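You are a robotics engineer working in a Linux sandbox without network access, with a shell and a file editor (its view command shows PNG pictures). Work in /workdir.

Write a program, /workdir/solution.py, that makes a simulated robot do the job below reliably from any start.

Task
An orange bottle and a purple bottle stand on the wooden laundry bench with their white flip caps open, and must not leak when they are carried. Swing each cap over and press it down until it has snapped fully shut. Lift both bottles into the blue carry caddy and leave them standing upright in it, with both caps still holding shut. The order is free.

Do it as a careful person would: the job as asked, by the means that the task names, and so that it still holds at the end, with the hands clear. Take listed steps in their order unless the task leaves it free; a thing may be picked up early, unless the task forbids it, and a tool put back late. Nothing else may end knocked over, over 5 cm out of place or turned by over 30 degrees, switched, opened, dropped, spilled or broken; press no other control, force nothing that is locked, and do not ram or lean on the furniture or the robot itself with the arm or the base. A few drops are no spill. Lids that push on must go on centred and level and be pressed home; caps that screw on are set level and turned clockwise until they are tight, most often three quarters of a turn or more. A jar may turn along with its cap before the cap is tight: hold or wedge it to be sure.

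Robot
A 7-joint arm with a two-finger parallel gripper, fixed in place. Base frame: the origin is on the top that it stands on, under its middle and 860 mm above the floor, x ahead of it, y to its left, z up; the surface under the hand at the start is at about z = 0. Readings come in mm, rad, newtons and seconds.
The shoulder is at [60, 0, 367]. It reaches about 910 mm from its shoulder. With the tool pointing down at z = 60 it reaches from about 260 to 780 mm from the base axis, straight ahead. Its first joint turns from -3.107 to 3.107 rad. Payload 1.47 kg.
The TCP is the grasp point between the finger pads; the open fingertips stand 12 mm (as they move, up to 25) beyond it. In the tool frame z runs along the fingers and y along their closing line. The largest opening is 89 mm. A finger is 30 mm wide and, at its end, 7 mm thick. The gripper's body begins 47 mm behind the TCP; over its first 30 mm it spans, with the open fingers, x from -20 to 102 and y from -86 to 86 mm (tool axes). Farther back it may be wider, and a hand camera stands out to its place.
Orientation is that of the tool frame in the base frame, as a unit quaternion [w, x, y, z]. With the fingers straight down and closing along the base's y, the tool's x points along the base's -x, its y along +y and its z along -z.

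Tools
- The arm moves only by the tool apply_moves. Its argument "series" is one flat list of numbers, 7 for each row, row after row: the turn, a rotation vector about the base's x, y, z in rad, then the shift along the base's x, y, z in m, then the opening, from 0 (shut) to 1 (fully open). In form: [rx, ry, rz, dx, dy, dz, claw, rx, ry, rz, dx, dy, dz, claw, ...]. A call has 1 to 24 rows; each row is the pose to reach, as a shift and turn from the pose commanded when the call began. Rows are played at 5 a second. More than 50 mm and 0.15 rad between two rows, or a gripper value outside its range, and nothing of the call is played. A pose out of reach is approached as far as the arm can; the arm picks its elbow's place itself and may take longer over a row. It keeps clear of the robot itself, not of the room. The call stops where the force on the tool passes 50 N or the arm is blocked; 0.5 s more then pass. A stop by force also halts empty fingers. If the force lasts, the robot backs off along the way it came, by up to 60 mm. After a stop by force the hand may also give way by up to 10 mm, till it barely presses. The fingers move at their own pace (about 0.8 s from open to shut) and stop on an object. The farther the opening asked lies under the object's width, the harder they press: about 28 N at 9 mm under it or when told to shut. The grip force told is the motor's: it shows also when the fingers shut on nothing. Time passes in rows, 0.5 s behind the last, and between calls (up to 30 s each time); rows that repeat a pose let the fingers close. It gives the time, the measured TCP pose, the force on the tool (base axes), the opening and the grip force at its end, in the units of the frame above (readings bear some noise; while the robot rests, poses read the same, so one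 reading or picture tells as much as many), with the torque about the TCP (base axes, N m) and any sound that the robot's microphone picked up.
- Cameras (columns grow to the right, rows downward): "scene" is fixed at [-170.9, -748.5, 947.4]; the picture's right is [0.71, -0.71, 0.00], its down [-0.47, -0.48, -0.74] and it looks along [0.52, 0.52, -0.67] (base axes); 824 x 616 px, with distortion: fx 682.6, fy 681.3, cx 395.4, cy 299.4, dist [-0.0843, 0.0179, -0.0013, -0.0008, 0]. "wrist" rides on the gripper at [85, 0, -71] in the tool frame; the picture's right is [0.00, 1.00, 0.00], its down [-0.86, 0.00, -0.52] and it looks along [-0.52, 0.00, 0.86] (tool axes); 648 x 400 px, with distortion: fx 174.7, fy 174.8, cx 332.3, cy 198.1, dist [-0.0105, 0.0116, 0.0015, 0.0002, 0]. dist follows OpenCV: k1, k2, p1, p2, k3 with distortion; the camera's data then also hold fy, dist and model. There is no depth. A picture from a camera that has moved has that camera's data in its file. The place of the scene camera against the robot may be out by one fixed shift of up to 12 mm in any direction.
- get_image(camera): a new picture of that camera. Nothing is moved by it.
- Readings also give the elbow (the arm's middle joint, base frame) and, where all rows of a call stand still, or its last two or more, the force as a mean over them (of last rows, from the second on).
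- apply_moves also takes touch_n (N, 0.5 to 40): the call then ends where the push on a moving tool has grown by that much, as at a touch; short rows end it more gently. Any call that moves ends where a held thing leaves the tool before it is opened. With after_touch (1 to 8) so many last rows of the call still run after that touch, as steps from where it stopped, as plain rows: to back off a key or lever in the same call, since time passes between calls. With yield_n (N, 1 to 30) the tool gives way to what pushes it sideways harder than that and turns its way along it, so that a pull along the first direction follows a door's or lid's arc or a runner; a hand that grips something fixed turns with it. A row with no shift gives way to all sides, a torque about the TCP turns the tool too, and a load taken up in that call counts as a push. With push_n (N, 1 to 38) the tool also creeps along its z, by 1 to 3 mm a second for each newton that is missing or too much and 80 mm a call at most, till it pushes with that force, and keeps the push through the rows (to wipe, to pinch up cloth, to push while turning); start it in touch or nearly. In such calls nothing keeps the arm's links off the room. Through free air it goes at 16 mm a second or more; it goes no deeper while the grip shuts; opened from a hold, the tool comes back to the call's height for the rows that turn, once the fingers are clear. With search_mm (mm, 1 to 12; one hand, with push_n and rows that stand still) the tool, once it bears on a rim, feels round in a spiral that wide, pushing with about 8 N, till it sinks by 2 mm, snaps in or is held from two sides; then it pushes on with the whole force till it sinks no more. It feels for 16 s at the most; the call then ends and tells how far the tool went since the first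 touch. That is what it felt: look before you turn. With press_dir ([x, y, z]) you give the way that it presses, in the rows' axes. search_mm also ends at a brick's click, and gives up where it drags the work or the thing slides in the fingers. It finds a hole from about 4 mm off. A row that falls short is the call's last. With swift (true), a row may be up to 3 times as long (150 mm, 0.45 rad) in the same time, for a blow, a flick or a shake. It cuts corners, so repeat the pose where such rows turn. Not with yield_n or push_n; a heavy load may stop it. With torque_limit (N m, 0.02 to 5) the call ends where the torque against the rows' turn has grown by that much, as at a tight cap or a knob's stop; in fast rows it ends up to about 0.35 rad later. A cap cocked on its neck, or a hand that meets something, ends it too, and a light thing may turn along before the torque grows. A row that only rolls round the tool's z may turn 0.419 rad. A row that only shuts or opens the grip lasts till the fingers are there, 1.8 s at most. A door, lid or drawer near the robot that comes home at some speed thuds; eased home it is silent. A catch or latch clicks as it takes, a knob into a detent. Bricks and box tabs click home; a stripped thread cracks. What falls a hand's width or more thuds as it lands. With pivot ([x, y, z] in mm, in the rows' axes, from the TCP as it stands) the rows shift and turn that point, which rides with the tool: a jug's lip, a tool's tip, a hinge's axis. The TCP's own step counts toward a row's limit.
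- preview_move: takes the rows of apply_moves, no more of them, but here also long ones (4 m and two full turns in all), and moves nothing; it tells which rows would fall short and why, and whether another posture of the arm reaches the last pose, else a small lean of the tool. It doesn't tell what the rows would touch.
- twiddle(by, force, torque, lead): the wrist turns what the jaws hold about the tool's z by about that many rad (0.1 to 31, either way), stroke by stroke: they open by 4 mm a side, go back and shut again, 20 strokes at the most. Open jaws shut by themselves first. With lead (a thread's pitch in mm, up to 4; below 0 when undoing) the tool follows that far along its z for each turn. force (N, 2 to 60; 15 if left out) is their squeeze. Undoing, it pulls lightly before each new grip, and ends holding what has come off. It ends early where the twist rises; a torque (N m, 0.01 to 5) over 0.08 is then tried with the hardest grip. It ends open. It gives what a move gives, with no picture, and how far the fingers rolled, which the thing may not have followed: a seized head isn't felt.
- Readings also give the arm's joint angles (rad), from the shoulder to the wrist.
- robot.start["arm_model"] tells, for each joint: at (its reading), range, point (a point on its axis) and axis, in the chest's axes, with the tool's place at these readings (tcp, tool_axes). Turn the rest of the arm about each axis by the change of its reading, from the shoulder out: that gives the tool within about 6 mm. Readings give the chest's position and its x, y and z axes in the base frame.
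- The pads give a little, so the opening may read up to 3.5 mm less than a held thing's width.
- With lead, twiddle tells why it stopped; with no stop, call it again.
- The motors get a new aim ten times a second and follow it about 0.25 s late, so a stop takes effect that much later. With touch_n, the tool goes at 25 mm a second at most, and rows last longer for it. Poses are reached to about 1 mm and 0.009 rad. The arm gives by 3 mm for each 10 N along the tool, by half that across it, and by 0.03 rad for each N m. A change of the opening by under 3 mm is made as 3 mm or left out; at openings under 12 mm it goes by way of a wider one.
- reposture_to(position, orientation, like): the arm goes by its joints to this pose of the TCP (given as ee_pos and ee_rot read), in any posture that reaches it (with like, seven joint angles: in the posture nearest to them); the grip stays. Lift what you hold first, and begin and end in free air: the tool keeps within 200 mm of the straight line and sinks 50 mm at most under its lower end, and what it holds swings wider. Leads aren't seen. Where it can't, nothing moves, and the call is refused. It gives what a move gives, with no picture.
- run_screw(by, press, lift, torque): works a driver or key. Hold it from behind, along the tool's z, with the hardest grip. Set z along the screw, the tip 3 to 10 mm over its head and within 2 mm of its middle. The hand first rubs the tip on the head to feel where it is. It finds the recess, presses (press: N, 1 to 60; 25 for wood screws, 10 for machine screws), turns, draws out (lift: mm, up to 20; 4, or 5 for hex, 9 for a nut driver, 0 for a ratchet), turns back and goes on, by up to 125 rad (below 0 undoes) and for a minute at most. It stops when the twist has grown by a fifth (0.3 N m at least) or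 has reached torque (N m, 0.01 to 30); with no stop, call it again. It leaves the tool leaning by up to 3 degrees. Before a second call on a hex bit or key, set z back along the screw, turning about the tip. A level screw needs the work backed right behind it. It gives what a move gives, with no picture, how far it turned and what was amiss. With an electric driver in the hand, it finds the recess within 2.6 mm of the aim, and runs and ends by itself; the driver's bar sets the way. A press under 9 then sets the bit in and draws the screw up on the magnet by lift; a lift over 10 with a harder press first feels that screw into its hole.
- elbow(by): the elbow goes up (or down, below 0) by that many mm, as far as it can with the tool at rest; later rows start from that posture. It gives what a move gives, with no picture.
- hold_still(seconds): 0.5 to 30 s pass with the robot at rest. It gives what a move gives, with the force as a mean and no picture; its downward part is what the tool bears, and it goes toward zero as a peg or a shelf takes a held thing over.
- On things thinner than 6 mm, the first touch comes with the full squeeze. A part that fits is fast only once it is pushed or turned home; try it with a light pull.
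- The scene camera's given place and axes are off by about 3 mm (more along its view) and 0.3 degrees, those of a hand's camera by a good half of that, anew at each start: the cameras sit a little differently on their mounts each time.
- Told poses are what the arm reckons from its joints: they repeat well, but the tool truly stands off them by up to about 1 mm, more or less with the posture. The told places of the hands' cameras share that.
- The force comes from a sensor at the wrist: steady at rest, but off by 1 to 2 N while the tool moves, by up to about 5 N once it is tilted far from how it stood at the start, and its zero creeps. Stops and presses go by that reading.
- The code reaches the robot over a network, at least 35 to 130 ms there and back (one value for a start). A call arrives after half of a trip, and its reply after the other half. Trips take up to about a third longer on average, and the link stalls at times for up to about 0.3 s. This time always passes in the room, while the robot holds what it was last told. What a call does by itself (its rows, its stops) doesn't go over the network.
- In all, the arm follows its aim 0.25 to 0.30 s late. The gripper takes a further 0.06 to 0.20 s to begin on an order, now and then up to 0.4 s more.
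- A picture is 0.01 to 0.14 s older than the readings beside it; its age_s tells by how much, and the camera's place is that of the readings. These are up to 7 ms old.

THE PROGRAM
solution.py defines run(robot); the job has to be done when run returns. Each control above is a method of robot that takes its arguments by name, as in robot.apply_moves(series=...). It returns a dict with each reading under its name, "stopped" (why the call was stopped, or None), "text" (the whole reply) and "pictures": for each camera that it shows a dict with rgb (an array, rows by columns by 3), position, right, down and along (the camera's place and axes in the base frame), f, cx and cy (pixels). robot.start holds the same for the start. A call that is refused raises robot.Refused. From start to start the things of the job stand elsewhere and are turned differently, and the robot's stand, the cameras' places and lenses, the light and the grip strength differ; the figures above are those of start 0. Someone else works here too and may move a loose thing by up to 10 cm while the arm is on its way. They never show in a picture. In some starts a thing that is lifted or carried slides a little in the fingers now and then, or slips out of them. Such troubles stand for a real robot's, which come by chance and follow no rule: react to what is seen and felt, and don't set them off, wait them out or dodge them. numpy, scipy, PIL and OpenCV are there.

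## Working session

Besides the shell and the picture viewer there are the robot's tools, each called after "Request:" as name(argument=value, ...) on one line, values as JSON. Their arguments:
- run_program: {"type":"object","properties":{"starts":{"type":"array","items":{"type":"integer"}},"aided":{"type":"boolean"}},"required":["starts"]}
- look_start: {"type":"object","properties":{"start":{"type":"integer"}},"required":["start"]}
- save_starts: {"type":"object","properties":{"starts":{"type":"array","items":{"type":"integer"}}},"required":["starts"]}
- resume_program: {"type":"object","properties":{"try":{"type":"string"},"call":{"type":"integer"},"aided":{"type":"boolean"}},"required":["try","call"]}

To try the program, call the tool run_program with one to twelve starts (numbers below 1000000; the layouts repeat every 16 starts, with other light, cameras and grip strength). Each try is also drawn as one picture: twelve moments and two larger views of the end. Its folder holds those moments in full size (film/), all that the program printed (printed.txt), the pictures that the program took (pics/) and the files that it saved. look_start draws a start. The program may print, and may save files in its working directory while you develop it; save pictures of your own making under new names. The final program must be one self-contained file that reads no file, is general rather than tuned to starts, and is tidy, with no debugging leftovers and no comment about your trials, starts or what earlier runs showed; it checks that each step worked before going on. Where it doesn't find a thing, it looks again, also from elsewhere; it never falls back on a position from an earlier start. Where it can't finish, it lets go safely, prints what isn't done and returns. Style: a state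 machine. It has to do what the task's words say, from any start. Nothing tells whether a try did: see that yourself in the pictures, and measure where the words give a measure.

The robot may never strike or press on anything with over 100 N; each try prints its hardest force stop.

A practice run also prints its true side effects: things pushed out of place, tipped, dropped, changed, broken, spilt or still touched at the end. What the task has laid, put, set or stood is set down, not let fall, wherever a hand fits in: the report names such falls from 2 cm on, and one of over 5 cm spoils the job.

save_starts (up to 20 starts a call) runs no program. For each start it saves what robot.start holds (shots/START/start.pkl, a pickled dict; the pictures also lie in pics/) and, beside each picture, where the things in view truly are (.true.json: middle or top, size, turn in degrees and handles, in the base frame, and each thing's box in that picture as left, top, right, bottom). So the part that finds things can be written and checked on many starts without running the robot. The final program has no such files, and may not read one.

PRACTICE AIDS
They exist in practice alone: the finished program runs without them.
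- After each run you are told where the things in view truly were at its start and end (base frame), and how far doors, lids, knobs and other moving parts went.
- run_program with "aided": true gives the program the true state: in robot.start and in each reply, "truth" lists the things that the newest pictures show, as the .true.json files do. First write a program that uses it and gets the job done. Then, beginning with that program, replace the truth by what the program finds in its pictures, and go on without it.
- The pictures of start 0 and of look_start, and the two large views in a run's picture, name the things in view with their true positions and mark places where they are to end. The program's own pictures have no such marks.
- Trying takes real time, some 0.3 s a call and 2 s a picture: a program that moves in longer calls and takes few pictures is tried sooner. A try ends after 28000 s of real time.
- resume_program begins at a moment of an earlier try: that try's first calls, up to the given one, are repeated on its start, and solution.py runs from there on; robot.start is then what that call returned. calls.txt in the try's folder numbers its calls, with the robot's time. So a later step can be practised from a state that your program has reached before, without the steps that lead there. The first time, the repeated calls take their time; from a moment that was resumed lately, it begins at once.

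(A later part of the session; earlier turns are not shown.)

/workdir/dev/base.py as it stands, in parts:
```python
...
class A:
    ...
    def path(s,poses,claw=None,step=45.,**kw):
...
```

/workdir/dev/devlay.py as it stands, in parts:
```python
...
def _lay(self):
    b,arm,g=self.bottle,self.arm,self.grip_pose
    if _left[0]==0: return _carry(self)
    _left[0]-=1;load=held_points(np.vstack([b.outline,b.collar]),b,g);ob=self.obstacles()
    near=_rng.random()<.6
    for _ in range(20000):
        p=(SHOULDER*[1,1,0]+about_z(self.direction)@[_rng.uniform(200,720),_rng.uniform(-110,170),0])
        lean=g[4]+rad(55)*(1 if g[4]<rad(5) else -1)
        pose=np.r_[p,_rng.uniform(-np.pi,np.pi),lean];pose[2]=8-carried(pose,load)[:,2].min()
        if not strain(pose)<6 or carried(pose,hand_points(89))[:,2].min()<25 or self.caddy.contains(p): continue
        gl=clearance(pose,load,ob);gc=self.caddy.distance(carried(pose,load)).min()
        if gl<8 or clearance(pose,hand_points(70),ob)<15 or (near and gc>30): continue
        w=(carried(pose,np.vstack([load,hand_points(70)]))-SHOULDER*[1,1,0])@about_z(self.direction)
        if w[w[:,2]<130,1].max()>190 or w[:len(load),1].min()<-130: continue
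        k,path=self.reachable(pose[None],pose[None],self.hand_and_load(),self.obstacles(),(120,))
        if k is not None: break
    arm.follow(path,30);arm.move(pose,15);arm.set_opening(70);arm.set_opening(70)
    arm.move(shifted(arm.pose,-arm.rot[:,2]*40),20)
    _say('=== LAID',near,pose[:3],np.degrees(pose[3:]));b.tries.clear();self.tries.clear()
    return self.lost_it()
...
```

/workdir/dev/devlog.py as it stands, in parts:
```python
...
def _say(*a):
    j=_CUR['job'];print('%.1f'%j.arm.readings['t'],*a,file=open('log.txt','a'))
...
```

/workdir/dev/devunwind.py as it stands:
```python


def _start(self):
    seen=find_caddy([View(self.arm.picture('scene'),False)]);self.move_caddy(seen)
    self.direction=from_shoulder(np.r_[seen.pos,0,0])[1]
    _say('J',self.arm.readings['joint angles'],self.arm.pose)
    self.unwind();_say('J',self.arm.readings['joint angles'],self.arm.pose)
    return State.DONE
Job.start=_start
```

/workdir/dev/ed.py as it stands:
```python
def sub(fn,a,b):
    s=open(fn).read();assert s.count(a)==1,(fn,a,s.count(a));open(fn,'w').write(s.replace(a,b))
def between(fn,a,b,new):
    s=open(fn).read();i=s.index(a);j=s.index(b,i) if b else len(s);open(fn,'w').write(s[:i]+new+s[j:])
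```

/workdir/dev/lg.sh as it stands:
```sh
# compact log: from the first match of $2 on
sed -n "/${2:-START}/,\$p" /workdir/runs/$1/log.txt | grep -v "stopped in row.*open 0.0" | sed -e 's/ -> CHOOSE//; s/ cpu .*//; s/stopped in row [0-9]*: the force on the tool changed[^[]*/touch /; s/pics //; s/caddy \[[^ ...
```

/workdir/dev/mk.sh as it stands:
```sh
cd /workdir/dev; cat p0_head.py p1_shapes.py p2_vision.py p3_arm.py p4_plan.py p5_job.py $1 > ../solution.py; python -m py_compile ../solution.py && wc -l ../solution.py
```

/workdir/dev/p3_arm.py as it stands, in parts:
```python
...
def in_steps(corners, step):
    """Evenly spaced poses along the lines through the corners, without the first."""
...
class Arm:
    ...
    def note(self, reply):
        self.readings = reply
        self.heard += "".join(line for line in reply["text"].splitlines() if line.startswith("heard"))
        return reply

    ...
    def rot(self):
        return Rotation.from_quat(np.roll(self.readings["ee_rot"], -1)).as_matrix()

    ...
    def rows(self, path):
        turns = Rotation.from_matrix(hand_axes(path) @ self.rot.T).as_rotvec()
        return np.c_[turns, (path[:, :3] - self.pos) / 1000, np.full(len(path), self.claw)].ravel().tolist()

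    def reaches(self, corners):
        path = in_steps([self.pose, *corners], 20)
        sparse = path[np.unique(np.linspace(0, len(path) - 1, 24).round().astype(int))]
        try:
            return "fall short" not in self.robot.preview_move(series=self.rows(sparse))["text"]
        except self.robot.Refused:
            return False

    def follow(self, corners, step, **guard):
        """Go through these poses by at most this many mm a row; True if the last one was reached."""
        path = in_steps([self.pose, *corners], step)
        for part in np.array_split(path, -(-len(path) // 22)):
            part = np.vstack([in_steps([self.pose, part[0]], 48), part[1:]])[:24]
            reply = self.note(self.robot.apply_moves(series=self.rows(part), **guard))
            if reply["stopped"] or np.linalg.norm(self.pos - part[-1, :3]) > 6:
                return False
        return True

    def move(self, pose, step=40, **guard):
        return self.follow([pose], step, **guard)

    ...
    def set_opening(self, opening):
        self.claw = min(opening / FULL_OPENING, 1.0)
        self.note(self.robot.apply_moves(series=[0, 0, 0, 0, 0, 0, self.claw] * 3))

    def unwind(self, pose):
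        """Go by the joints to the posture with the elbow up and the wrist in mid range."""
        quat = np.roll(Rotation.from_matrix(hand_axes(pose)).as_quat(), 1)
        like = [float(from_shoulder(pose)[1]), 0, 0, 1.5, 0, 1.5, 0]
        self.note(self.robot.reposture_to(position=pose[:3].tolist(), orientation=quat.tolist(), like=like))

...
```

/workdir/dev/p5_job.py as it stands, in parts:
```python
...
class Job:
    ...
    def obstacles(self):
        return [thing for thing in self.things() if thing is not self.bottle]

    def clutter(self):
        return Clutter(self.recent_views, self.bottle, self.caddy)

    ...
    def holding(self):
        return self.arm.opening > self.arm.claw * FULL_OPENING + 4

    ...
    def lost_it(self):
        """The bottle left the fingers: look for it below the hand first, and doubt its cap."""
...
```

Request:
resume_program(try="025_start71", call=238, aided=true)

```text
start 71: the program ran to its end; ended at 380 s after 80 calls; force stops 0; side effects: brush rinse tipped; brush rinse was dropped, not set down; brush rinse bottle was let fall 25 cm into its place; picture: runs/027_start71/film.png
truly, at the start (base frame, mm): collar gel flip cap middle [229.0, 92.0, 149.0], turned to 70.0 degrees (shut 0.0, open 150.0); brush rinse flip cap middle [502.0, 9.0, 139.0], turned to 70.0 degrees (shut 0.0, open 150.0); collar gel bottle middle [233.0, 77.0, 66.0], turned 15.0 degrees; carry caddy middle [891.0, -40.0, 105.0], turned 3.0 degrees; brush rinse bottle middle [489.0, 1.0, 61.0], turned -60.0 degrees; silver dip jar middle [170.0, 590.0, 418.0], turned 12.0 degrees; guard tabs jar middle [440.0, 590.0, 418.0], turned 10.0 degrees; sonic fluid bottle middle [75.0, 590.0, 461.0], turned 3.0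 degrees
truly, at the end (base frame, mm): brush rinse flip cap middle [737.0, 101.0, 20.0], turned to 0.0 degrees (shut 0.0, open 150.0); carry caddy middle [892.0, -40.0, 105.0], turned 3.0 degrees; brush rinse bottle middle [687.0, 59.0, 20.0], turned -49.0 degrees; mouth guard middle [370.0, 180.0, 5.0], turned 0.0 degrees; rechargeable battery middle [550.0, 230.0, 25.0], turned 0.0 degrees; rechargeable battery middle [590.0, 215.0, 25.0], turned 0.0 degrees; rechargeable battery middle [630.0, 230.0, 25.0], turned 0.0 degrees; toothbrush middle [392.0, 270.0, 9.0], turned -90.0 degrees; ultraviolet steriliser start button middle [390.0, 357.0, 40.0], slid to -0.0 (shut 0.0, open 3.0); comb middle [180.0, 170.0, 2.0], turned 0.0 degrees; battery charger contact lid middle [570.0, 405.0, 70.0], turned to -0.0 degrees (shut 0.0, open 160.0); battery charger middle [570.0, 402.0, 36.0], turned 0.0 degrees; laundry bench middle top drawer middle [720.0, 49.0, -201.0], slid to 0.0 (shut 0.0, open 390.0)
truly, parts that move: collar gel flip cap turns from 0 (shut) to 150 (open) degrees: 70 at the start, 0 to 70 on the way, -0 at the end; brush rinse flip cap turns from 0 (shut) to 150 (open) degrees: 70 at the start, -0 to 70 on the way, 0 at the end; electric toothbrush head turns from 0 (shut) to 360 (open) degrees: -0 at the start, -0 to -0 on the way, -0 at the end; electric toothbrush button slides from 0 (shut) to 3 (open) mm: -0 at the start, -0 to -0 on the way, -0 at the end; ultraviolet steriliser start button slides from 0 (shut) to 3 (open) mm: -0 at the start, -0 to -0 on the way, -0 at the end; battery charger contact lid turns from 0 (shut) to 160 (open) degrees: -0 at the start, -0 to -0 on the way, -0 at the end; laundry bench middle top drawer slides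 from 0 (shut) to 390 (open) mm: 0 at the start, 0 to 0 on the way, 0 at the end; ultrasonic cleaner start button slides from 0 (shut) to 3 (open) mm: -0 at the start, -0 to -0 on the way, -0 at the end
Not done: the orange bottle was not found.
Not done: the purple bottle was not found.
```

```bash
cd /workdir; cat runs/026_start64/log.txt | cut -c1-250; echo; head -12 runs/027_start71/log.txt | cut -c1-250; tail -5 runs/027_start71/log.txt | cut -c1-250; sed -n 225,246p runs/027_start71/calls.txt | cut -c1-100 | tr '\n' ';'; tail -3 runs/027_start71/calls.txt
```

```text
133.2 J [-3.061, -2.019, 1.99, 2.37, 2.979, 2.864, -2.3] [ 337.4 -239.4   86.7    0.6    1.3]
133.2      reach index None of 1
139.7 UNWIND pics [] lean -0  -> CHOOSE cpu 0.1 J [-0.8 -0.3  0.   2.3  0.   1.1  0. ] E [ 35.  28. 662.]
139.7 J [-0.84, -0.305, 0.005, 2.316, 0.0, 1.136, 0.002] [ 315.4 -281.4  339.6   -0.8   -0. ]

374.5 J [1.127, -1.71, -2.115, 2.794, -3.046, 0.84, 0.764] [480.1  19.4 152.9   0.3   1. ]
374.5 unwind REFUSED row 1 steps farther than a row can; nothing moved
374.5 unwind REFUSED row 1 steps farther than a row can; nothing moved
374.5 unwind REFUSED row 1 steps farther than a row can; nothing moved
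374.5 unwind REFUSED row 1 steps farther than a row can; nothing moved
374.5 unwind REFUSED row 1 steps farther than a row can; nothing moved
374.5 unwind REFUSED row 1 steps farther than a row can; nothing moved
374.5 unwind REFUSED row 1 steps farther than a row can; nothing moved
374.5 unwind REFUSED row 1 steps farther than a row can; nothing moved
374.5 unwind REFUSED row 1 steps farther than a row can; nothing moved
374.5 unwind REFUSED row 1 steps farther than a row can; nothing moved
374.5 unwind REFUSED row 1 steps farther than a row can; nothing moved
374.5 measure_caddy REFUSED row 1 steps farther than a row can; nothing moved
374.5 measure_caddy REFUSED row 1 steps farther than a row can; nothing moved
374.5 measure_caddy REFUSED row 1 steps farther than a row can; nothing moved
374.5 measure_caddy REFUSED row 1 steps farther than a row can; nothing moved
374.5 finish REFUSED row 1 steps farther than a row can; nothing moved
225 350.2 s apply_moves;226 350.3 s get_image;227 351.0 s get_image;228 351.4 s preview_move;229 353.6 s apply_moves;230 360.0 s apply_moves;231 360.1 s get_image;232 364.4 s apply_moves;233 366.2 s apply_moves;234 366.3 s preview_move;235 369.7 s apply_moves;236 371.1 s apply_moves;237 373.1 s apply_moves;238 374.5 s apply_moves;239 374.5 s get_image;240 374.8 s preview_move;241 374.9 s preview_move;242 375.0 s preview_move;243 375.2 s preview_move;244 375.3 s preview_move;245 375.4 s preview_move;246 375.6 s preview_move;276 379.8 s preview_move
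277 379.9 s preview_move
278 380.1 s preview_move
```

```bash
cd /workdir/dev; python - <<'E'
from ed import *
sub('p3_arm.py','''        return np.c_[turns, (path[:, :3] - self.pos) / 1000, np.full(len(path), self.claw)].ravel().tolist()
''','''        return np.c_[turns, (path[:, :3] - self.pos) / 1000]

    def series(self, rows):
        return np.c_[rows, np.full(len(rows), self.claw)][:24].ravel().tolist()
''')
sub('p3_arm.py','series=self.rows(sparse))','series=self.series(self.rows(sparse)))')
sub('p3_arm.py','''            part = np.vstack([in_steps([self.pose, part[0]], 48), part[1:]])[:24]
            reply = self.note(self.robot.apply_moves(series=self.rows(part), **guard))
''','''            rows = self.rows(part)
            lead = int(max(np.linalg.norm(rows[0, :3]) / 0.145, np.linalg.norm(rows[0, 3:]) / 0.049))
            rows = np.vstack([np.outer(np.arange(1, lead + 1) / (lead + 1), rows[0]), rows])    # if off the path
            reply = self.note(self.robot.apply_moves(series=self.series(rows), **guard))
''')
sub('p3_arm.py','series=[0, 0, 0, 0, 0, 0, self.claw] * 3','series=self.series(np.zeros((3, 6)))')
sub('devunwind.py',"self.arm.pose)\n    self.unwind()","self.arm.pose,'roll',self.arm.rot[2,1])\n    self.unwind()")
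E
sh mk.sh "devlog.py devunwind.py"
```

```text
1564 ../solution.py
```

Request:
resume_program(try="025_start71", call=238, aided=true)

```text
start 71: the program ran to its end; ended at 381 s after 4 calls; force stops 0; side effects: brush rinse tipped; brush rinse was dropped, not set down; brush rinse bottle was let fall 25 cm into its place; picture: runs/028_start71/film.png
truly, at the start (base frame, mm): collar gel flip cap middle [229.0, 92.0, 149.0], turned to 70.0 degrees (shut 0.0, open 150.0); brush rinse flip cap middle [502.0, 9.0, 139.0], turned to 70.0 degrees (shut 0.0, open 150.0); collar gel bottle middle [233.0, 77.0, 66.0], turned 15.0 degrees; carry caddy middle [891.0, -40.0, 105.0], turned 3.0 degrees; brush rinse bottle middle [489.0, 1.0, 61.0], turned -60.0 degrees; silver dip jar middle [170.0, 590.0, 418.0], turned 12.0 degrees; guard tabs jar middle [440.0, 590.0, 418.0], turned 10.0 degrees; sonic fluid bottle middle [75.0, 590.0, 461.0], turned 3.0 degrees
truly, at the end (base frame, mm): collar gel flip cap middle [233.0, 77.0, 136.0], turned to -0.0 degrees (shut 0.0, open 150.0); brush rinse flip cap middle [737.0, 101.0, 20.0], turned to 0.0 degrees (shut 0.0, open 150.0); collar gel bottle middle [233.0, 77.0, 66.0], turned 16.0 degrees; carry caddy middle [892.0, -40.0, 105.0], turned 3.0 degrees; brush rinse bottle middle [687.0, 59.0, 20.0], turned -49.0 degrees; mouth guard middle [370.0, 180.0, 5.0], turned 0.0 degrees; rechargeable battery middle [550.0, 230.0, 25.0], turned 0.0 degrees; rechargeable battery middle [590.0, 215.0, 25.0], turned 0.0 degrees; toothbrush middle [392.0, 270.0, 9.0], turned -90.0 degrees; rechargeable battery middle [630.0, 230.0, 25.0], turned 0.0 degrees
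truly, parts that move: collar gel flip cap turns from 0 (shut) to 150 (open) degrees: 70 at the start, -0 to 70 on the way, -0 at the end; brush rinse flip cap turns from 0 (shut) to 150 (open) degrees: 70 at the start, 0 to 70 on the way, 0 at the end; ultraviolet steriliser start button slides from 0 (shut) to 3 (open) mm: -0 at the start, -0 to -0 on the way, -0 at the end; battery charger contact lid turns from 0 (shut) to 160 (open) degrees: -0 at the start, -0 to -0 on the way, -0 at the end; laundry bench middle top drawer slides from 0 (shut) to 390 (open) mm: 0 at the start, 0 to 0 on the way, 0 at the end
```

```bash
cd /workdir; head -8 runs/028_start71/log.txt | cut -c1-250
```

```text
374.5 J [1.127, -1.71, -2.115, 2.794, -3.046, 0.84, 0.764] [480.1  19.4 152.9   0.3   1. ] roll 0.3133884376904197
380.7 UNWIND pics [] lean 0  -> CHOOSE cpu 0.0 J [-0.  -0.3 -0.   2.3 -0.   1.1 -0. ] E [ 21.   1. 662.]
380.7 J [-0.04, -0.309, -0.007, 2.323, -0.002, 1.126, -0.003] [439.9 -17.6 338.9  -0.    0. ]
```

```bash
cd /workdir/dev; python - <<'E'
from ed import *
sub('devlay.py',"    arm.follow(path,30);arm.move(pose,15);","    arm.follow(path,30)\n    if not self.holding(): _say('=== SLIPPED IN HARNESS');return self.lost_it()\n    arm.move(pose,15);")
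sub('devlay.py',"self.obstacles(),(120,))","[*self.obstacles(),self.clutter()],(30,))")
E
sh mk.sh "devlog.py devlay.py"
```

```text
1589 ../solution.py
```

Request:
run_program(starts=[52,64,71,62,57,43], aided=true)

```text
start 52: the program ran to its end; ended at 461 s after 449 calls; force stops 0; side effects: brush rinse tipped; brush rinse on the floor; brush rinse was dropped, not set down; picture: runs/029_start52/film.png
truly, at the start (base frame, mm): collar gel flip cap middle [307.0, 84.0, 149.0], turned to 70.0 degrees (shut 0.0, open 150.0); brush rinse flip cap middle [384.0, -32.0, 139.0], turned to 70.0 degrees (shut 0.0, open 150.0); collar gel bottle middle [308.0, 69.0, 66.0], turned 2.0 degrees; carry caddy middle [806.0, -11.0, 105.0], turned -95.0 degrees; brush rinse bottle middle [394.0, -21.0, 61.0], turned 139.0 degrees
truly, at the end (base frame, mm): collar gel flip cap middle [738.0, -110.0, 140.0], turned to -0.0 degrees (shut 0.0, open 150.0); collar gel bottle middle [738.0, -110.0, 70.0], turned 141.0 degrees; carry caddy middle [807.0, -11.0, 105.0], turned -95.0 degrees; rechargeable battery middle [640.0, 215.0, 25.0], turned 0.0 degrees; rechargeable battery middle [680.0, 230.0, 25.0], turned 0.0 degrees; rechargeable battery middle [600.0, 230.0, 25.0], turned 0.0 degrees
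truly, parts that move: collar gel flip cap turns from 0 (shut) to 150 (open) degrees: 70 at the start, 0 to 70 on the way, -0 at the end; brush rinse flip cap turns from 0 (shut) to 150 (open) degrees: 70 at the start, 0 to 70 on the way, 0 at the end; electric toothbrush head turns from 0 (shut) to 360 (open) degrees: -0 at the start, -0 to -0 on the way, -0 at the end; electric toothbrush button slides from 0 (shut) to 3 (open) mm: -0 at the start, -0 to -0 on the way, -0 at the end; ultraviolet steriliser start button slides from 0 (shut) to 3 (open) mm: -0 at the start, -0 to -0 on the way, -0 at the end; laundry bench left top drawer slides from 0 (shut) to 390 (open) mm: 0 at the start, 0 to 0 on the way, 0 at the end; ultraviolet steriliser lid turns from 0 (shut) to 100 (open) degrees: -0 at the start, -0 to -0 on the way, -0 at the end; ultrasonic cleaner start button slides from 0 (shut) to 3 (open) mm: -0 at the start, -0 to -0 on the way, -0 at the end
Not done: the purple bottle was not found.

start 64: the program ran to its end; ended at 384 s after 260 calls; force stops 0; side effects: none; picture: runs/029_start64/film.png
truly, at the start (base frame, mm): collar gel flip cap middle [170.0, -202.0, 149.0], turned to 70.0 degrees (shut 0.0, open 150.0); brush rinse flip cap middle [309.0, -326.0, 139.0], turned to 70.0 degrees (shut 0.0, open 150.0); collar gel bottle middle [175.0, -187.0, 66.0], turned 163.0 degrees; carry caddy middle [498.0, -508.0, 105.0], turned -35.0 degrees; brush rinse bottle middle [324.0, -329.0, 61.0], turned 78.0 degrees; guard tabs jar middle [658.0, 177.0, 418.0], turned -35.0 degrees; silver dip jar middle [467.0, 368.0, 418.0], turned -33.0 degrees
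truly, at the end (base frame, mm): collar gel flip cap middle [527.0, -451.0, 140.0], turned to -0.0 degrees (shut 0.0, open 150.0); brush rinse flip cap middle [450.0, -396.0, 130.0], turned to -0.0 degrees (shut 0.0, open 150.0); collar gel bottle middle [527.0, -451.0, 70.0], turned -139.0 degrees; carry caddy middle [501.0, -509.0, 105.0], turned -35.0 degrees; brush rinse bottle middle [450.0, -396.0, 65.0], turned 22.0 degrees; rechargeable battery middle [499.0, -194.0, 25.0], turned -45.0 degrees; rechargeable battery middle [537.0, -212.0, 25.0], turned -45.0 degrees; electric toothbrush head middle [743.0, -282.0, 205.0], turned to -0.0 degrees (shut 0.0, open 360.0); rechargeable battery middle [481.0, -155.0, 25.0], turned -45.0 degrees; electric toothbrush button middle [740.0, -286.0, 90.0], slid to -0.0 (shut 0.0, open 3.0); electric toothbrush middle [750.0, -275.0, 105.0], turned -45.0 degrees; bobbin middle [728.0, -445.0, 6.0], turned -45.0 degrees; mouth guard middle [318.0, -64.0, 5.0], turned -45.0 degrees; battery charger contact lid middle [619.0, -45.0, 70.0], turned to -0.0 degrees (shut 0.0, open 160.0)
truly, parts that move: collar gel flip cap turns from 0 (shut) to 150 (open) degrees: 70 at the start, 0 to 70 on the way, -0 at the end; brush rinse flip cap turns from 0 (shut) to 150 (open) degrees: 70 at the start, 0 to 70 on the way, -0 at the end; electric toothbrush head turns from 0 (shut) to 360 (open) degrees: -0 at the start, -0 to -0 on the way, -0 at the end; electric toothbrush button slides from 0 (shut) to 3 (open) mm: -0 at the start, -0 to -0 on the way, -0 at the end; battery charger contact lid turns from 0 (shut) to 160 (open) degrees: -0 at the start, -0 to -0 on the way, -0 at the end; ultraviolet steriliser start button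 slides from 0 (shut) to 3 (open) mm: -0 at the start, -0 to -0 on the way, -0 at the end; laundry bench middle top drawer slides from 0 (shut) to 390 (open) mm: 0 at the start, 0 to 0 on the way, 0 at the end; laundry bench left top drawer slides from 0 (shut) to 390 (open) mm: 0 at the start, 0 to 0 on the way, 0 at the end

start 71: the program ran to its end; ended at 795 s after 561 calls; force stops 1, the hardest at 50 N; side effects: none; picture: runs/029_start71/film.png
truly, at the start (base frame, mm): collar gel flip cap middle [229.0, 92.0, 149.0], turned to 70.0 degrees (shut 0.0, open 150.0); brush rinse flip cap middle [502.0, 9.0, 139.0], turned to 70.0 degrees (shut 0.0, open 150.0); collar gel bottle middle [233.0, 77.0, 66.0], turned 15.0 degrees; carry caddy middle [891.0, -40.0, 105.0], turned 3.0 degrees; brush rinse bottle middle [489.0, 1.0, 61.0], turned -60.0 degrees; silver dip jar middle [170.0, 590.0, 418.0], turned 12.0 degrees; guard tabs jar middle [440.0, 590.0, 418.0], turned 10.0 degrees; sonic fluid bottle middle [75.0, 590.0, 461.0], turned 3.0 degrees
truly, at the end (base frame, mm): collar gel flip cap middle [835.0, 32.0, 140.0], turned to -0.0 degrees (shut 0.0, open 150.0); brush rinse flip cap middle [776.0, 18.0, 130.0], turned to -0.0 degrees (shut 0.0, open 150.0); collar gel bottle middle [835.0, 32.0, 70.0], turned -24.0 degrees; carry caddy middle [891.0, -40.0, 105.0], turned 3.0 degrees; brush rinse bottle middle [776.0, 18.0, 65.0], turned -67.0 degrees; rechargeable battery middle [630.0, 230.0, 25.0], turned 0.0 degrees; rechargeable battery middle [590.0, 215.0, 25.0], turned 0.0 degrees; bobbin middle [930.0, 200.0, 6.0], turned 0.0 degrees; rechargeable battery middle [550.0, 230.0, 25.0], turned 0.0 degrees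; electric toothbrush middle [825.0, 335.0, 105.0], turned 0.0 degrees; thread reel middle [1000.0, 200.0, 22.0], turned 0.0 degrees; bobbin middle [920.0, 270.0, 6.0], turned 0.0 degrees
truly, parts that move: collar gel flip cap turns from 0 (shut) to 150 (open) degrees: 70 at the start, 0 to 70 on the way, -0 at the end; brush rinse flip cap turns from 0 (shut) to 150 (open) degrees: 70 at the start, -0 to 70 on the way, -0 at the end; electric toothbrush head turns from 0 (shut) to 360 (open) degrees: -0 at the start, -0 to -0 on the way, -0 at the end; electric toothbrush button slides from 0 (shut) to 3 (open) mm: -0 at the start, -0 to -0 on the way, -0 at the end; ultraviolet steriliser start button slides from 0 (shut) to 3 (open) mm: -0 at the start, -0 to -0 on the way, -0 at the end; battery charger contact lid turns from 0 (shut) to 160 (open) degrees: -0 at the start, -0 to -0 on the way, -0 at the end; laundry bench middle top drawer slides from 0 (shut) to 390 (open) mm: 0 at the start, 0 to 0 on the way, 0 at the end; ultrasonic cleaner start button slides from 0 (shut) to 3 (open) mm: -0 at the start, -0 to -0 on the way, -0 at the end
Not done: the purple bottle was not found.

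start 62: the program ran to its end; ended at 407 s after 284 calls; force stops 1, the hardest at 63 N; side effects: retainer was pushed out of place; picture: runs/029_start62/film.png
truly, at the start (base frame, mm): collar gel flip cap middle [564.0, 81.0, 149.0], turned to 70.0 degrees (shut 0.0, open 150.0); brush rinse flip cap middle [472.0, -63.0, 139.0], turned to 70.0 degrees (shut 0.0, open 150.0); collar gel bottle middle [573.0, 69.0, 66.0], turned 36.0 degrees; carry caddy middle [860.0, 5.0, 105.0], turned 0.0 degrees; brush rinse bottle middle [464.0, -76.0, 61.0], turned -34.0 degrees
truly, at the end (base frame, mm): collar gel flip cap middle [751.0, -56.0, 140.0], turned to -0.0 degrees (shut 0.0, open 150.0); brush rinse flip cap middle [762.0, 67.0, 130.0], turned to -0.0 degrees (shut 0.0, open 150.0); collar gel bottle middle [751.0, -56.0, 70.0], turned -137.0 degrees; carry caddy middle [860.0, 5.0, 105.0], turned 0.0 degrees; brush rinse bottle middle [762.0, 67.0, 65.0], turned 120.0 degrees; electric toothbrush head middle [825.0, 326.0, 205.0], turned to -0.0 degrees (shut 0.0, open 360.0); rechargeable battery middle [630.0, 230.0, 25.0], turned 0.0 degrees; electric toothbrush button middle [825.0, 321.0, 90.0], slid to -0.0 (shut 0.0, open 3.0); rechargeable battery middle [590.0, 215.0, 25.0], turned 0.0 degrees; electric toothbrush middle [825.0, 335.0, 105.0], turned 0.0 degrees; rechargeable battery middle [550.0, 230.0, 25.0], turned 0.0 degrees; bobbin middle [930.0, 200.0, 6.0], turned 0.0 degrees; bobbin middle [920.0, 270.0, 6.0], turned 0.0 degrees; thread reel middle [1000.0, 200.0, 22.0], turned 0.0 degrees; toothbrush charger middle [740.0, 400.0, 21.0], turned 0.0 degrees; battery charger contact lid middle [570.0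, 405.0, 70.0], turned to -0.0 degrees (shut 0.0, open 160.0)
truly, parts that move: collar gel flip cap turns from 0 (shut) to 150 (open) degrees: 70 at the start, 0 to 70 on the way, -0 at the end; brush rinse flip cap turns from 0 (shut) to 150 (open) degrees: 70 at the start, 0 to 70 on the way, -0 at the end; electric toothbrush head turns from 0 (shut) to 360 (open) degrees: -0 at the start, -0 to -0 on the way, -0 at the end; electric toothbrush button slides from 0 (shut) to 3 (open) mm: -0 at the start, -0 to -0 on the way, -0 at the end; ultraviolet steriliser start button slides from 0 (shut) to 3 (open) mm: -0 at the start, -0 to -0 on the way, -0 at the end; laundry bench middle top drawer slides from 0 (shut) to 390 (open) mm: 0 at the start, 0 to 0 on the way, 0 at the end; battery charger contact lid turns from 0 (shut) to 160 (open) degrees: -0 at the start, -0 to -0 on the way, -0 at the end; laundry bench left top drawer slides from 0 (shut) to 390 (open) mm: 0 at the start, 0 to 0 on the way, 0 at the end

start 57: the program ran to its end; ended at 470 s after 317 calls; force stops 0; side effects: retainer was pushed out of place; picture: runs/029_start57/film.png
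truly, at the start (base frame, mm): collar gel flip cap middle [127.0, -217.0, 149.0], turned to 70.0 degrees (shut 0.0, open 150.0); brush rinse flip cap middle [185.0, -307.0, 139.0], turned to 70.0 degrees (shut 0.0, open 150.0); collar gel bottle middle [127.0, -202.0, 66.0], turned -180.0 degrees; carry caddy middle [512.0, -502.0, 105.0], turned 128.0 degrees; brush rinse bottle middle [195.0, -319.0, 61.0], turned 40.0 degrees
truly, at the end (base frame, mm): collar gel flip cap middle [400.0, -451.0, 140.0], turned to -0.0 degrees (shut 0.0, open 150.0); brush rinse flip cap middle [493.0, -379.0, 130.0], turned to -0.0 degrees (shut 0.0, open 150.0); collar gel bottle middle [400.0, -451.0, 70.0], turned 64.0 degrees; carry caddy middle [513.0, -503.0, 105.0], turned 128.0 degrees; brush rinse bottle middle [493.0, -379.0, 65.0], turned -164.0 degrees; electric toothbrush head middle [778.0, -318.0, 205.0], turned to -0.0 degrees (shut 0.0, open 360.0); rechargeable battery middle [573.0, -247.0, 25.0], turned -45.0 degrees; rechargeable battery middle [534.0, -230.0, 25.0], turned -45.0 degrees; rechargeable battery middle [517.0, -191.0, 25.0], turned -46.0 degrees; electric toothbrush button middle [775.0, -321.0, 90.0], slid to -0.0 (shut 0.0, open 3.0); electric toothbrush middle [785.0, -311.0, 105.0], turned -45.0 degrees; battery charger contact lid middle [654.0, -81.0, 70.0], turned to -0.0 degrees (shut 0.0, open 160.0); toothbrush charger middle [771.0, -205.0, 21.0], turned -45.0 degrees; battery charger middle [652.0, -84.0, 36.0], turned -45.0 degrees; toothbrush middle [435.0, -49.0, 9.0], turned -136.0 degrees
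truly, parts that move: collar gel flip cap turns from 0 (shut) to 150 (open) degrees: 70 at the start, 0 to 70 on the way, -0 at the end; brush rinse flip cap turns from 0 (shut) to 150 (open) degrees: 70 at the start, 0 to 70 on the way, -0 at the end; electric toothbrush head turns from 0 (shut) to 360 (open) degrees: -0 at the start, -0 to -0 on the way, -0 at the end; electric toothbrush button slides from 0 (shut) to 3 (open) mm: -0 at the start, -0 to -0 on the way, -0 at the end; laundry bench left top drawer slides from 0 (shut) to 390 (open) mm: 0 at the start, 0 to 0 on the way, 0 at the end; ultraviolet steriliser start button slides from 0 (shut) to 3 (open) mm: -0 at the start, -0 to -0 on the way, -0 at the end; laundry bench middle top drawer slides from 0 (shut) to 390 (open) mm: 0 at the start, 0 to 0 on the way, 0 at the end; battery charger contact lid turns from 0 (shut) to 160 (open) degrees: -0 at the start, -0 to -0 on the way, -0 at the end

start 43: the program ran to its end; ended at 720 s after 482 calls; force stops 0; side effects: none; picture: runs/029_start43/film.png
truly, at the start (base frame, mm): collar gel flip cap middle [534.0, 107.0, 149.0], turned to 70.0 degrees (shut 0.0, open 150.0); brush rinse flip cap middle [602.0, -44.0, 139.0], turned to 70.0 degrees (shut 0.0, open 150.0); collar gel bottle middle [548.0, 102.0, 66.0], turned 72.0 degrees; carry caddy middle [860.0, 5.0, 105.0], turned 0.0 degrees; brush rinse bottle middle [611.0, -32.0, 61.0], turned 145.0 degrees; guard tabs jar middle [440.0, 590.0, 418.0], turned 10.0 degrees; silver dip jar middle [170.0, 590.0, 418.0], turned 12.0 degrees; ultraviolet steriliser lid middle [300.0, 439.0, 88.0], turned to -0.0 degrees (shut 0.0, open 100.0); ultraviolet steriliser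 start button middle [390.0, 357.0, 40.0], slid to -0.0 (shut 0.0, open 3.0); toothbrush middle [392.0, 270.0, 9.0], turned -90.0 degrees; battery charger contact lid middle [570.0, 405.0, 70.0], turned to -0.0 degrees (shut 0.0, open 160.0); mouth guard middle [370.0, 180.0, 5.0], turned 0.0 degrees; ultraviolet steriliser plug middle [300.0, 617.0, 170.0], turned 0.0 degrees; rechargeable battery middle [550.0, 230.0, 25.0], turned 0.0 degrees
truly, at the end (base frame, mm): collar gel flip cap middle [755.0, -55.0, 140.0], turned to -0.0 degrees (shut 0.0, open 150.0); brush rinse flip cap middle [765.0, 66.0, 130.0], turned to -0.0 degrees (shut 0.0, open 150.0); collar gel bottle middle [755.0, -55.0, 70.0], turned 45.0 degrees; carry caddy middle [862.0, 5.0, 105.0], turned 0.0 degrees; brush rinse bottle middle [765.0, 66.0, 65.0], turned 117.0 degrees; electric toothbrush head middle [825.0, 326.0, 205.0], turned to -0.0 degrees (shut 0.0, open 360.0); rechargeable battery middle [630.0, 230.0, 25.0], turned 0.0 degrees; electric toothbrush button middle [825.0, 321.0, 90.0], slid to -0.0 (shut 0.0, open 3.0); rechargeable battery middle [590.0, 215.0, 25.0], turned 0.0 degrees; electric toothbrush middle [825.0, 335.0, 105.0], turned 0.0 degrees; rechargeable battery middle [550.0, 230.0, 25.0], turned 0.0 degrees; bobbin middle [930.0, 200.0, 6.0], turned 0.0 degrees; bobbin middle [920.0, 270.0, 6.0], turned 0.0 degrees; thread reel middle [1000.0, 200.0, 22.0], turned 0.0 degrees; toothbrush charger middle [740.0, 400.0, 21.0], turned 0.0 degrees; battery charger contact lid middle [570.0, 405.0, 70.0], turned to -0.0 degrees (shut 0.0, open 160.0)
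truly, parts that move: collar gel flip cap turns from 0 (shut) to 150 (open) degrees: 70 at the start, 0 to 70 on the way, -0 at the end; brush rinse flip cap turns from 0 (shut) to 150 (open) degrees: 70 at the start, 0 to 70 on the way, -0 at the end; ultraviolet steriliser lid turns from 0 (shut) to 100 (open) degrees: -0 at the start, -0 to -0 on the way, -0 at the end; ultraviolet steriliser start button slides from 0 (shut) to 3 (open) mm: -0 at the start, -0 to -0 on the way, -0 at the end; battery charger contact lid turns from 0 (shut) to 160 (open) degrees: -0 at the start, -0 to -0 on the way, -0 at the end; electric toothbrush head turns from 0 (shut) to 360 (open) degrees: -0 at the start, -0 to -0 on the way, -0 at the end; electric toothbrush button slides from 0 (shut) to 3 (open) mm: -0 at the start, -0 to -0 on the way, -0 at the end; laundry bench middle top drawer slides from 0 (shut) to 390 (open) mm: 0 at the start, 0 to 0 on the way, 0 at the end
```

```bash
cd /workdir/dev; echo 52; sh lg.sh 029_start52 GRIP | grep -v "^[0-9.]* \. " | grep -v "INSPECT.* up" | head -32; echo 62;  sh lg.sh 029_start62 GRIP | grep -v "^[0-9.]* \. " | grep -v -E "INSPECT.* up|FOLD|MEASURE" | head -40
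```

```text
52
68.4 GRIP [10, 11] lean 20 purple [396.1 -21.9 61. ] yaw 142 flap 0 up S err [ 1.1 -0.9] 3 -> CARRY
75.5 ['heard: thud, thud'] z 92.4 F [0.9, -0.8, -0.1] open 70.6
78.0 === LAID True [ 579.4 -101.8 92.1] [-137.1 -34.7]
86.3 MEASURE_CADDY [12] lean 30 cerr [1. 1.2] -0.2 purple [ 562.8 -117.3 61. ] yaw 0 flap 0 up S err [-34.2 99.7] -39
96.0 INSPECT [13, 14, 15] lean 0 
113.1 SEARCH [16, 17, 18, 19, 20, 21, 22, 23, 24, 25, 26, 27, 28, 29] lean 15 
119.2 UNWIND lean 0 
135.4 SEARCH [30, 31, 32, 33, 34, 35, 36, 37, 38, 39, 40, 41, 42, 43] lean 15 
150.3 SEARCH [44, 45, 46, 47, 48, 49, 50, 51, 52, 53, 54, 55, 56, 57] lean 15 
165.2 SEARCH [58, 59, 60, 61, 62, 63, 64, 65, 66, 67, 68, 69, 70, 71] lean 16 
183.0 SEARCH [72, 73, 74, 75, 76, 77, 78, 79, 80, 81, 82, 83, 84, 85] lean 15 
201.8 SEARCH [86, 87, 88, 89, 90, 91, 92, 93, 94, 95, 96, 97, 98, 99] lean 15 
218.2 SEARCH [100, 101, 102, 103, 104, 105, 106, 107, 108, 109, 110, 111, 112, 113] lean 16 
235.9 SEARCH [114, 115, 116, 117, 118, 119, 120, 121, 122, 123, 124, 125, 126, 127] lean 16 
251.0 GRIP [129, 130] lean 10 orange [307.7 69.7 66. ] yaw 4 flap 0 up S err [-0.3 0.7] 2 -> CARRY
261.3 === LAID True [583.8 -28.2 97.2] [-134.9 -45.2]
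269.5 MEASURE_CADDY [131] lean 30 cerr [-0.3 2.2] -0.2 orange [563.1 -48.7 66. ] yaw 0 flap 0 up S err [-24.9 -11.7] 40
272.3 INSPECT [132] lean -0 orange [590.2 -36.6 34. ] yaw -131 flap 0 TIP90 S err [2.2 0.4] 89
275.2 INSPECT [133] lean 0 orange [589.8 -36.1 34. ] yaw -131 flap 0 TIP90 S err [1.8 0.9] 89
280.1 UNWIND lean 0 orange [589.8 -36.1 34. ] yaw -131 flap 0 TIP90 S err [1.8 0.9] 89
295.4 reach index 1 of 16
302.6 touch z 85.8 F [0.8, 0.3, -2.6] open 39.8
306.0 STAND_UP [134, 135] lean -51 orange [508.8 -42.3 66. ] yaw 140 flap 0 up S err [-79.2 -5.3] -0
318.3 FOLD_CAP [137] lean -0 orange [512.2 -43.5 66. ] yaw 141 flap 0 up S err [1.2 0.5] 5 -> PRESS_CAP
337.3 GRIP [139, 140] lean 20 orange [513.1 -43.9 66. ] yaw 139 flap 0 up S err [2.1 0.1] 3 -> CARRY
346.3 === LAID True [602.2 -4.6 98.1] [-114.8 -35. ]
354.1 MEASURE_CADDY [141] lean 30 cerr [-0.8 2.4] -0.4 orange [591.9 -24.5 66. ] yaw 0 flap 0 up S err [-16.1 -16.5] 21
357.0 INSPECT [142] lean -0 orange [610.4 -6.8 34. ] yaw -114 flap 0 TIP90 S err [2.4 1.2] 87
359.4 INSPECT [143] lean -0 orange [610.3 -5.6 34. ] yaw -114 flap 0 TIP90 S err [2.3 2.4] 87
359.4 STAND_UP [144] lean -0 orange [610.3 -5.6 34. ] yaw -114 flap 0 TIP90 S err [2.3 2.4] 87 -> DRAG
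379.8 DRAG [145] lean 0 orange [489.6 -6.1 29.2] yaw -112 flap 0 TIP89 S err [-118.4 1.9] 89
381.0 INSPECT [146] lean 0 orange [568.2 -16.5 20. ] yaw -17 flap 0 TIP90 S err [-1.8 2.5] 2
62
63.4 GRIP [9, 10] lean 29 orange [571.2 71.9 66. ] yaw 39 flap 0 up S err [-2.8 1.9] -1 -> CARRY
69.5 stopped in row 2: the force on the tool passed its limit at 63 N (the z 132.1 F [-0.1, 0.0, 3.0] open 33.5
73.5 === LAID False [288.2 8.8 98.1] [-110.6 -25.5]
116.7 GRIP [17, 18] lean -20 purple [462. -74.5 61. ] yaw 148 flap 0 up S err [-3. 1.5] 2 -> CARRY
119.5 stopped in row 10: the held thing left the tool; the commanded pose is z 113.6 F [-0.4, 0.4, -0.3] open 23.5
119.5 === SLIPPED IN HARNESS
127.0 INSPECT [20] lean 1 purple [521.2 65.2 20. ] yaw -97 flap 0 TIP90 S err [-1.8 1.2] 1
129.4 INSPECT [21] lean -0 purple [521.6 66.1 20.4] yaw -96 flap 0 TIP88 S err [-1.4 2.1] 2
139.1 STAND_UP [22, 23] lean 38 purple [521.6 66.1 20.4] yaw -96 flap 0 TIP88 S err [-76.4 -36.9] -0
143.5 UNWIND lean -0 purple [521.6 66.1 20.4] yaw -96 flap 0 TIP88 S err [-76.4 -36.9] -0
145.9 INSPECT [24] lean -0 purple [596.7 104.9 25.4] yaw -94 flap 0 TIP82 S err [-1.3 1.9] 2
149.2 INSPECT [25] lean 35 purple [598.1 105.4 20. ] yaw -95 flap 0 TIP90 S err [0.1 2.4] 1
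170.6 touch z 77.1 F [0.4, -0.7, 0.1] open 67.5
173.6 STAND_UP [26, 27] lean -55 purple [504.9 94.9 61. ] yaw -128 flap 0 up S err [-93.1 -8.1] -32
180.5 UNWIND lean 30 purple [504.9 94.9 61. ] yaw -128 flap 0 up S err [-93.1 -8.1] -32
212.3 GRIP [31, 32] lean -20 purple [496.2 97.5 61. ] yaw 62 flap 0 up S err [-2.8 -1.5] 4 -> CARRY
222.2 === LAID False [424.3 120.5 91.7] [171.9 34.8]
233.7 UNWIND lean 0 purple [446.7 117.6 61. ] yaw 0 flap 0 up S err [-52.3 18.6] -58
238.8 INSPECT [34] lean 0 purple [427.6 168.7 20. ] yaw 79 flap 0 TIP90 S err [-2.4 1.7] -1
240.7 INSPECT [35] lean -0 purple [427.3 167. 20. ] yaw 81 flap 0 TIP90 S err [-2.7 -0. ] 1
262.6 touch z 75.0 F [0.1, -0.4, -0.5] open 67.5
265.6 STAND_UP [36, 37] lean 53 purple [511.6 92.9 61. ] yaw 72 flap 0 up S err [ 81.6 -74.1] -8
274.9 UNWIND lean 30 purple [511. 92.6 61. ] yaw 62 flap 0 up S err [-2. 1.6] -4
303.6 GRIP [41, 42] lean -20 purple [510.1 90. 61. ] yaw 65 flap 0 up S err [-2.9 -1. ] -0 -> CARRY
314.8 touch z 102.2 F [-0.1, -1.0, -2.0] open 40.0
317.8 CARRY [43] lean -20 cerr [-1.4 1.7] 0.0 purple [762.4 65.1 65. ] yaw 120 flap 0 up S
323.6 UNWIND lean 30 purple [762.4 65.1 65. ] yaw 120 flap 0 up S err [ 2.4 -1.9] 0
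341.8 GRIP [46, 47] lean 30 orange [323.9 31.3 66. ] yaw -121 flap 0 up S err [-2.1 0.3] 2 -> CARRY
346.6 CARRY lean 30 cerr [-1.4 1.7] 0.0 orange [323.9 31.3 66. ] yaw -121 flap 0 up S -> PUT_BACK
348.4 touch z 135.5 F [0.0, -0.7, -2.8] open 33.5
351.3 PUT_BACK lean 30 orange [598.7 -49.8 66. ] yaw -135 flap 0 up S err [272.7 -80.8] -12
358.2 UNWIND lean 0 orange [593.7 -50.1 66. ] yaw 53 flap 0 up S err [-2.3 1.9] -0
386.2 GRIP [51, 52] lean 30 orange [596.8 -49.7 66. ] yaw -128 flap 0 up S err [-2.2 1.3] 1 -> CARRY
395.7 touch z 112.1 F [-0.1, -0.8, -2.7] open 40.0
398.8 CARRY [53] lean 30 cerr [-1.4 1.7] 0.0 orange [750.9 -56.6 70. ] yaw -136 flap 0 up S
407.3 FINISH lean 20 purple [762. 68.8 65. ] yaw 115 flap 0 up S err [-0. 1.8] -5 -> DONE
```

```bash
cd /workdir/dev; python - <<'E'
import pickle,numpy as np
for r in ('029_start62','029_start57'):
    L=pickle.load(open(f'../runs/{r}/log.pkl','rb'));last=None
    for i,l in enumerate(L):
        t=l['truth'].get('mouth guard')
        if t:
            s=(np.round(t['centre']).tolist(),round(t['yaw']))
            if s!=last: print(r,i,l['tag'],s)
            last=s
E
echo 57;  sh lg.sh 029_start57 GRIP | grep -v "^[0-9.]* \. " | grep -v -E "INSPECT.* up|FOLD|MEASURE" | head -24; echo 71;  sh lg.sh 029_start71 GRIP | grep -v "^[0-9.]* \. " | grep -v -E "FOLD|MEASURE" | tail -42 | cut -c1-120
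```

```text
029_start62 3 inspect ([370.0, 180.0, 5.0], 0)
029_start62 34 inspect ([328.0, 242.0, 5.0], 24)
029_start57 3 inspect ([353.0, -99.0, 5.0], -45)
029_start57 23 inspect ([367.0, -39.0, 5.0], 44)
57
74.9 GRIP [10, 11] lean -20 purple [ 196. -317.2 61. ] yaw 45 flap 0 up S err [1. 1.8] 5 -> CARRY
74.9 reach index None of 1
74.9 reach index None of 1
83.3 === LAID False [ 335.6 -234.8 92.6] [-102.4 35. ]
91.1 INSPECT [13] lean -0 purple [ 261.4 -214. 20. ] yaw 170 flap 0 TIP90 S err [-2.6 1. ] 0
93.1 INSPECT [14] lean 0 purple [ 262.3 -213.6 20. ] yaw 169 flap 0 TIP90 S err [-1.7 1.4] -1
117.2 touch z 77.6 F [0.7, -0.5, -2.1] open 67.6
120.2 STAND_UP [15, 16] lean -52 purple [ 283.3 -181.9 61. ] yaw -137 flap 0 up S err [19.3 33.1] 53
155.6 GRIP [20, 21] lean -20 purple [ 277.6 -182.4 61. ] yaw 46 flap 0 up S err [-3.4 -1.4] -3 -> CARRY
164.8 === LAID True [ 396.2 -220.5 92. ] [-34. 35.]
174.9 UNWIND lean 0 purple [ 376.8 -207.2 61. ] yaw 0 flap 0 up S err [ 95.8 -26.2] -49
179.8 INSPECT [23] lean 0 purple [ 416.1 -173.8 20. ] yaw -111 flap 0 TIP90 S err [0.1 2.2] 1
182.1 INSPECT [24] lean -0 purple [ 415. -174.1 20. ] yaw -112 flap 0 TIP90 S err [-1. 1.9] -0
206.0 touch z 79.0 F [0.6, -0.4, -2.3] open 67.6
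209.1 STAND_UP [25, 26] lean -52 purple [ 340.1 -188.1 61. ] yaw -117 flap 0 up S err [-75.9 -12.1] -5
213.5 UNWIND lean 30 purple [ 340.1 -188.1 61. ] yaw -117 flap 0 up S err [-75.9 -12.1] -5
248.4 GRIP [30, 31] lean -20 purple [ 335.6 -186.4 61. ] yaw -128 flap 0 up S err [-2.4 -0.4] -5 -> CARRY
258.7 === LAID True [ 399.5 -236.8 93.1] [-99.3 35. ]
268.8 UNWIND lean -0 purple [ 402.7 -213.9 61. ] yaw 0 flap 0 up S err [ 64.7 -27.9] -57
272.6 INSPECT [33] lean 0 purple [ 460.1 -238.3 26.1] yaw 176 flap 0 TIP82 S err [-0.9 0.7] 1
276.5 INSPECT [34] lean 35 purple [ 458.5 -236.4 29.9] yaw 176 flap 0 TIP77 S err [-2.5 2.6] 1
290.2 touch z 67.5 F [-0.7, -0.4, 2.7] open 88.8
291.6 STAND_UP [35, 36] lean 38 purple [ 461.5 -236.9 28. ] yaw 176 flap 0 TIP86 S err [0.5 2.1] 1
297.1 UNWIND lean 30 purple [ 461.5 -236.9 28. ] yaw 176 flap 0 TIP86 S err [0.5 2.1] 1
71
547.6 GRIP [69, 70] lean -20 purple [541.8 11.7 61. ] yaw 149 flap 0 up S err [-5.2 0.7] -5 -> CARRY
561.6 touch z 101.4 F [-0.5, 0.2, -2.0] open 39.5
564.6 CARRY [71] lean -20 cerr [-3.1 2.4] -0.2 purple [777.7 15.3 65. ] yaw -72 flap 0 up S
569.1 INSPECT [72] lean 20 purple [772.1 17.4 65. ] yaw -61 flap 0 up S err [-3.9 -0.6] 6
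573.3 INSPECT [73] lean 20 orange [232.9 74.4 66. ] yaw 16 flap 0 up S err [-0.1 -2.6] 1
586.4 GRIP [74, 75] lean -20 orange [231.7 75.1 66. ] yaw 21 flap 0 up S err [-1.3 -1.9] 6 -> CARRY
593.5 CARRY lean -19 cerr [-3.1 2.4] -0.2 orange [231.7 75.1 66. ] yaw 21 flap 0 up S -> PUT_BACK
595.3 touch z 135.9 F [-0.4, 0.3, -3.0] open 36.0
598.5 PUT_BACK lean -20 orange [ 628.2 -107.2 66. ] yaw -132 flap 0 up S err [ 395.2 -184.2] 33
602.6 INSPECT [76] lean 0 orange [612.7 -96.2 66. ] yaw 70 flap 0 up S err [-4.3 0.8] 3
621.0 INSPECT [78] lean 0 orange [612.6 -96.9 66. ] yaw -111 flap 0 up S err [-4.4 0.1] 2
632.8 GRIP [79, 80] lean -20 orange [614.5 -98.4 66. ] yaw -117 flap 0 up S err [-2.5 -1.4] -4 -> CARRY
645.7 touch z 112.0 F [-0.4, -0.1, -2.3] open 40.0
648.7 CARRY [81] lean -20 cerr [-3.1 2.4] -0.2 orange [836.6 29.7 70. ] yaw -27 flap 0 up S
648.7 reach index 1 of 13
655.6 INSPECT [82] lean 20 orange [831.9 30.3 70. ] yaw -23 flap 0 up S err [-3.1 -1.7] 1
666.7 INSPECT [83, 84, 85] lean 20 
666.7 SEARCH [86] lean 20 purple [817.6 63.2 64.6] yaw 67 flap 0 TIP31 S err [41.6 45.2] -46
673.1 INSPECT [87, 88] lean 35 purple [773.6 17.4 65. ] yaw -56 flap 0 up S err [-2.4 -0.6] 11
682.4 INSPECT [89, 90, 91] lean 20 
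682.4 SEARCH [92] lean 20 purple [816.3 60.2 65.4] yaw 67 flap 0 TIP28 S err [40.3 42.2] -46
690.3 INSPECT [93, 94] lean 35 purple [771.4 18. 65. ] yaw 32 flap 0 up S err [-4.6 0. ] -81
699.6 INSPECT [95, 96, 97] lean 20 
699.6 SEARCH [98] lean 20 purple [817.8 65.8 64.6] yaw 62 flap 0 TIP31 S err [41.8 47.8] -51
705.5 INSPECT [99, 100] lean 35 purple [772.3 17.8 65. ] yaw 45 flap 0 up S err [-3.7 -0.2] -68
715.9 INSPECT [101, 102, 103] lean 20 
715.9 SEARCH [104] lean 20 purple [817.9 61. 65.2] yaw 65 flap 0 TIP29 S err [41.9 43. ] -48
722.3 INSPECT [105, 106] lean 35 purple [773.1 17. 65. ] yaw -54 flap 0 up S err [-2.9 -1. ] 13
731.6 INSPECT [107, 108, 109] lean 20 
731.6 SEARCH [110] lean 20 purple [816.2 60.2 65.4] yaw 67 flap 0 TIP28 S err [40.2 42.2] -46
738.1 INSPECT [111, 112] lean 35 purple [772.8 18.2 65. ] yaw 46 flap 0 up S err [-3.2 0.2] -67
747.5 INSPECT [113, 114, 115] lean 20 
747.5 SEARCH [116] lean 20 purple [817. 61.7 65. ] yaw 69 flap 0 TIP29 S err [41. 43.7] -44
753.9 INSPECT [117, 118] lean 35 purple [773.2 17.1 65. ] yaw -56 flap 0 up S err [-2.8 -0.9] 11
763.3 INSPECT [119, 120, 121] lean 20 
763.3 SEARCH [122] lean 20 purple [816.5 58.7 65.4] yaw 69 flap 0 TIP28 S err [40.5 40.7] -44
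769.8 INSPECT [123, 124] lean 35 purple [772.3 17.9 65. ] yaw -61 flap 0 up S err [-3.7 -0.1] 6
780.7 INSPECT [125, 126, 127] lean 20 
780.7 SEARCH [128] lean 20 purple [814.1 59.9 70.9] yaw -30 flap 0 TIP29 S err [38.1 41.9] 37
784.5 INSPECT [129] lean 35 purple [770.8 17.7 65. ] yaw 73 flap 0 up S err [-5.2 -0.3] -40
794.2 INSPECT [130, 131, 132] lean 20 
795.2 FINISH lean 20 -> DONE
```

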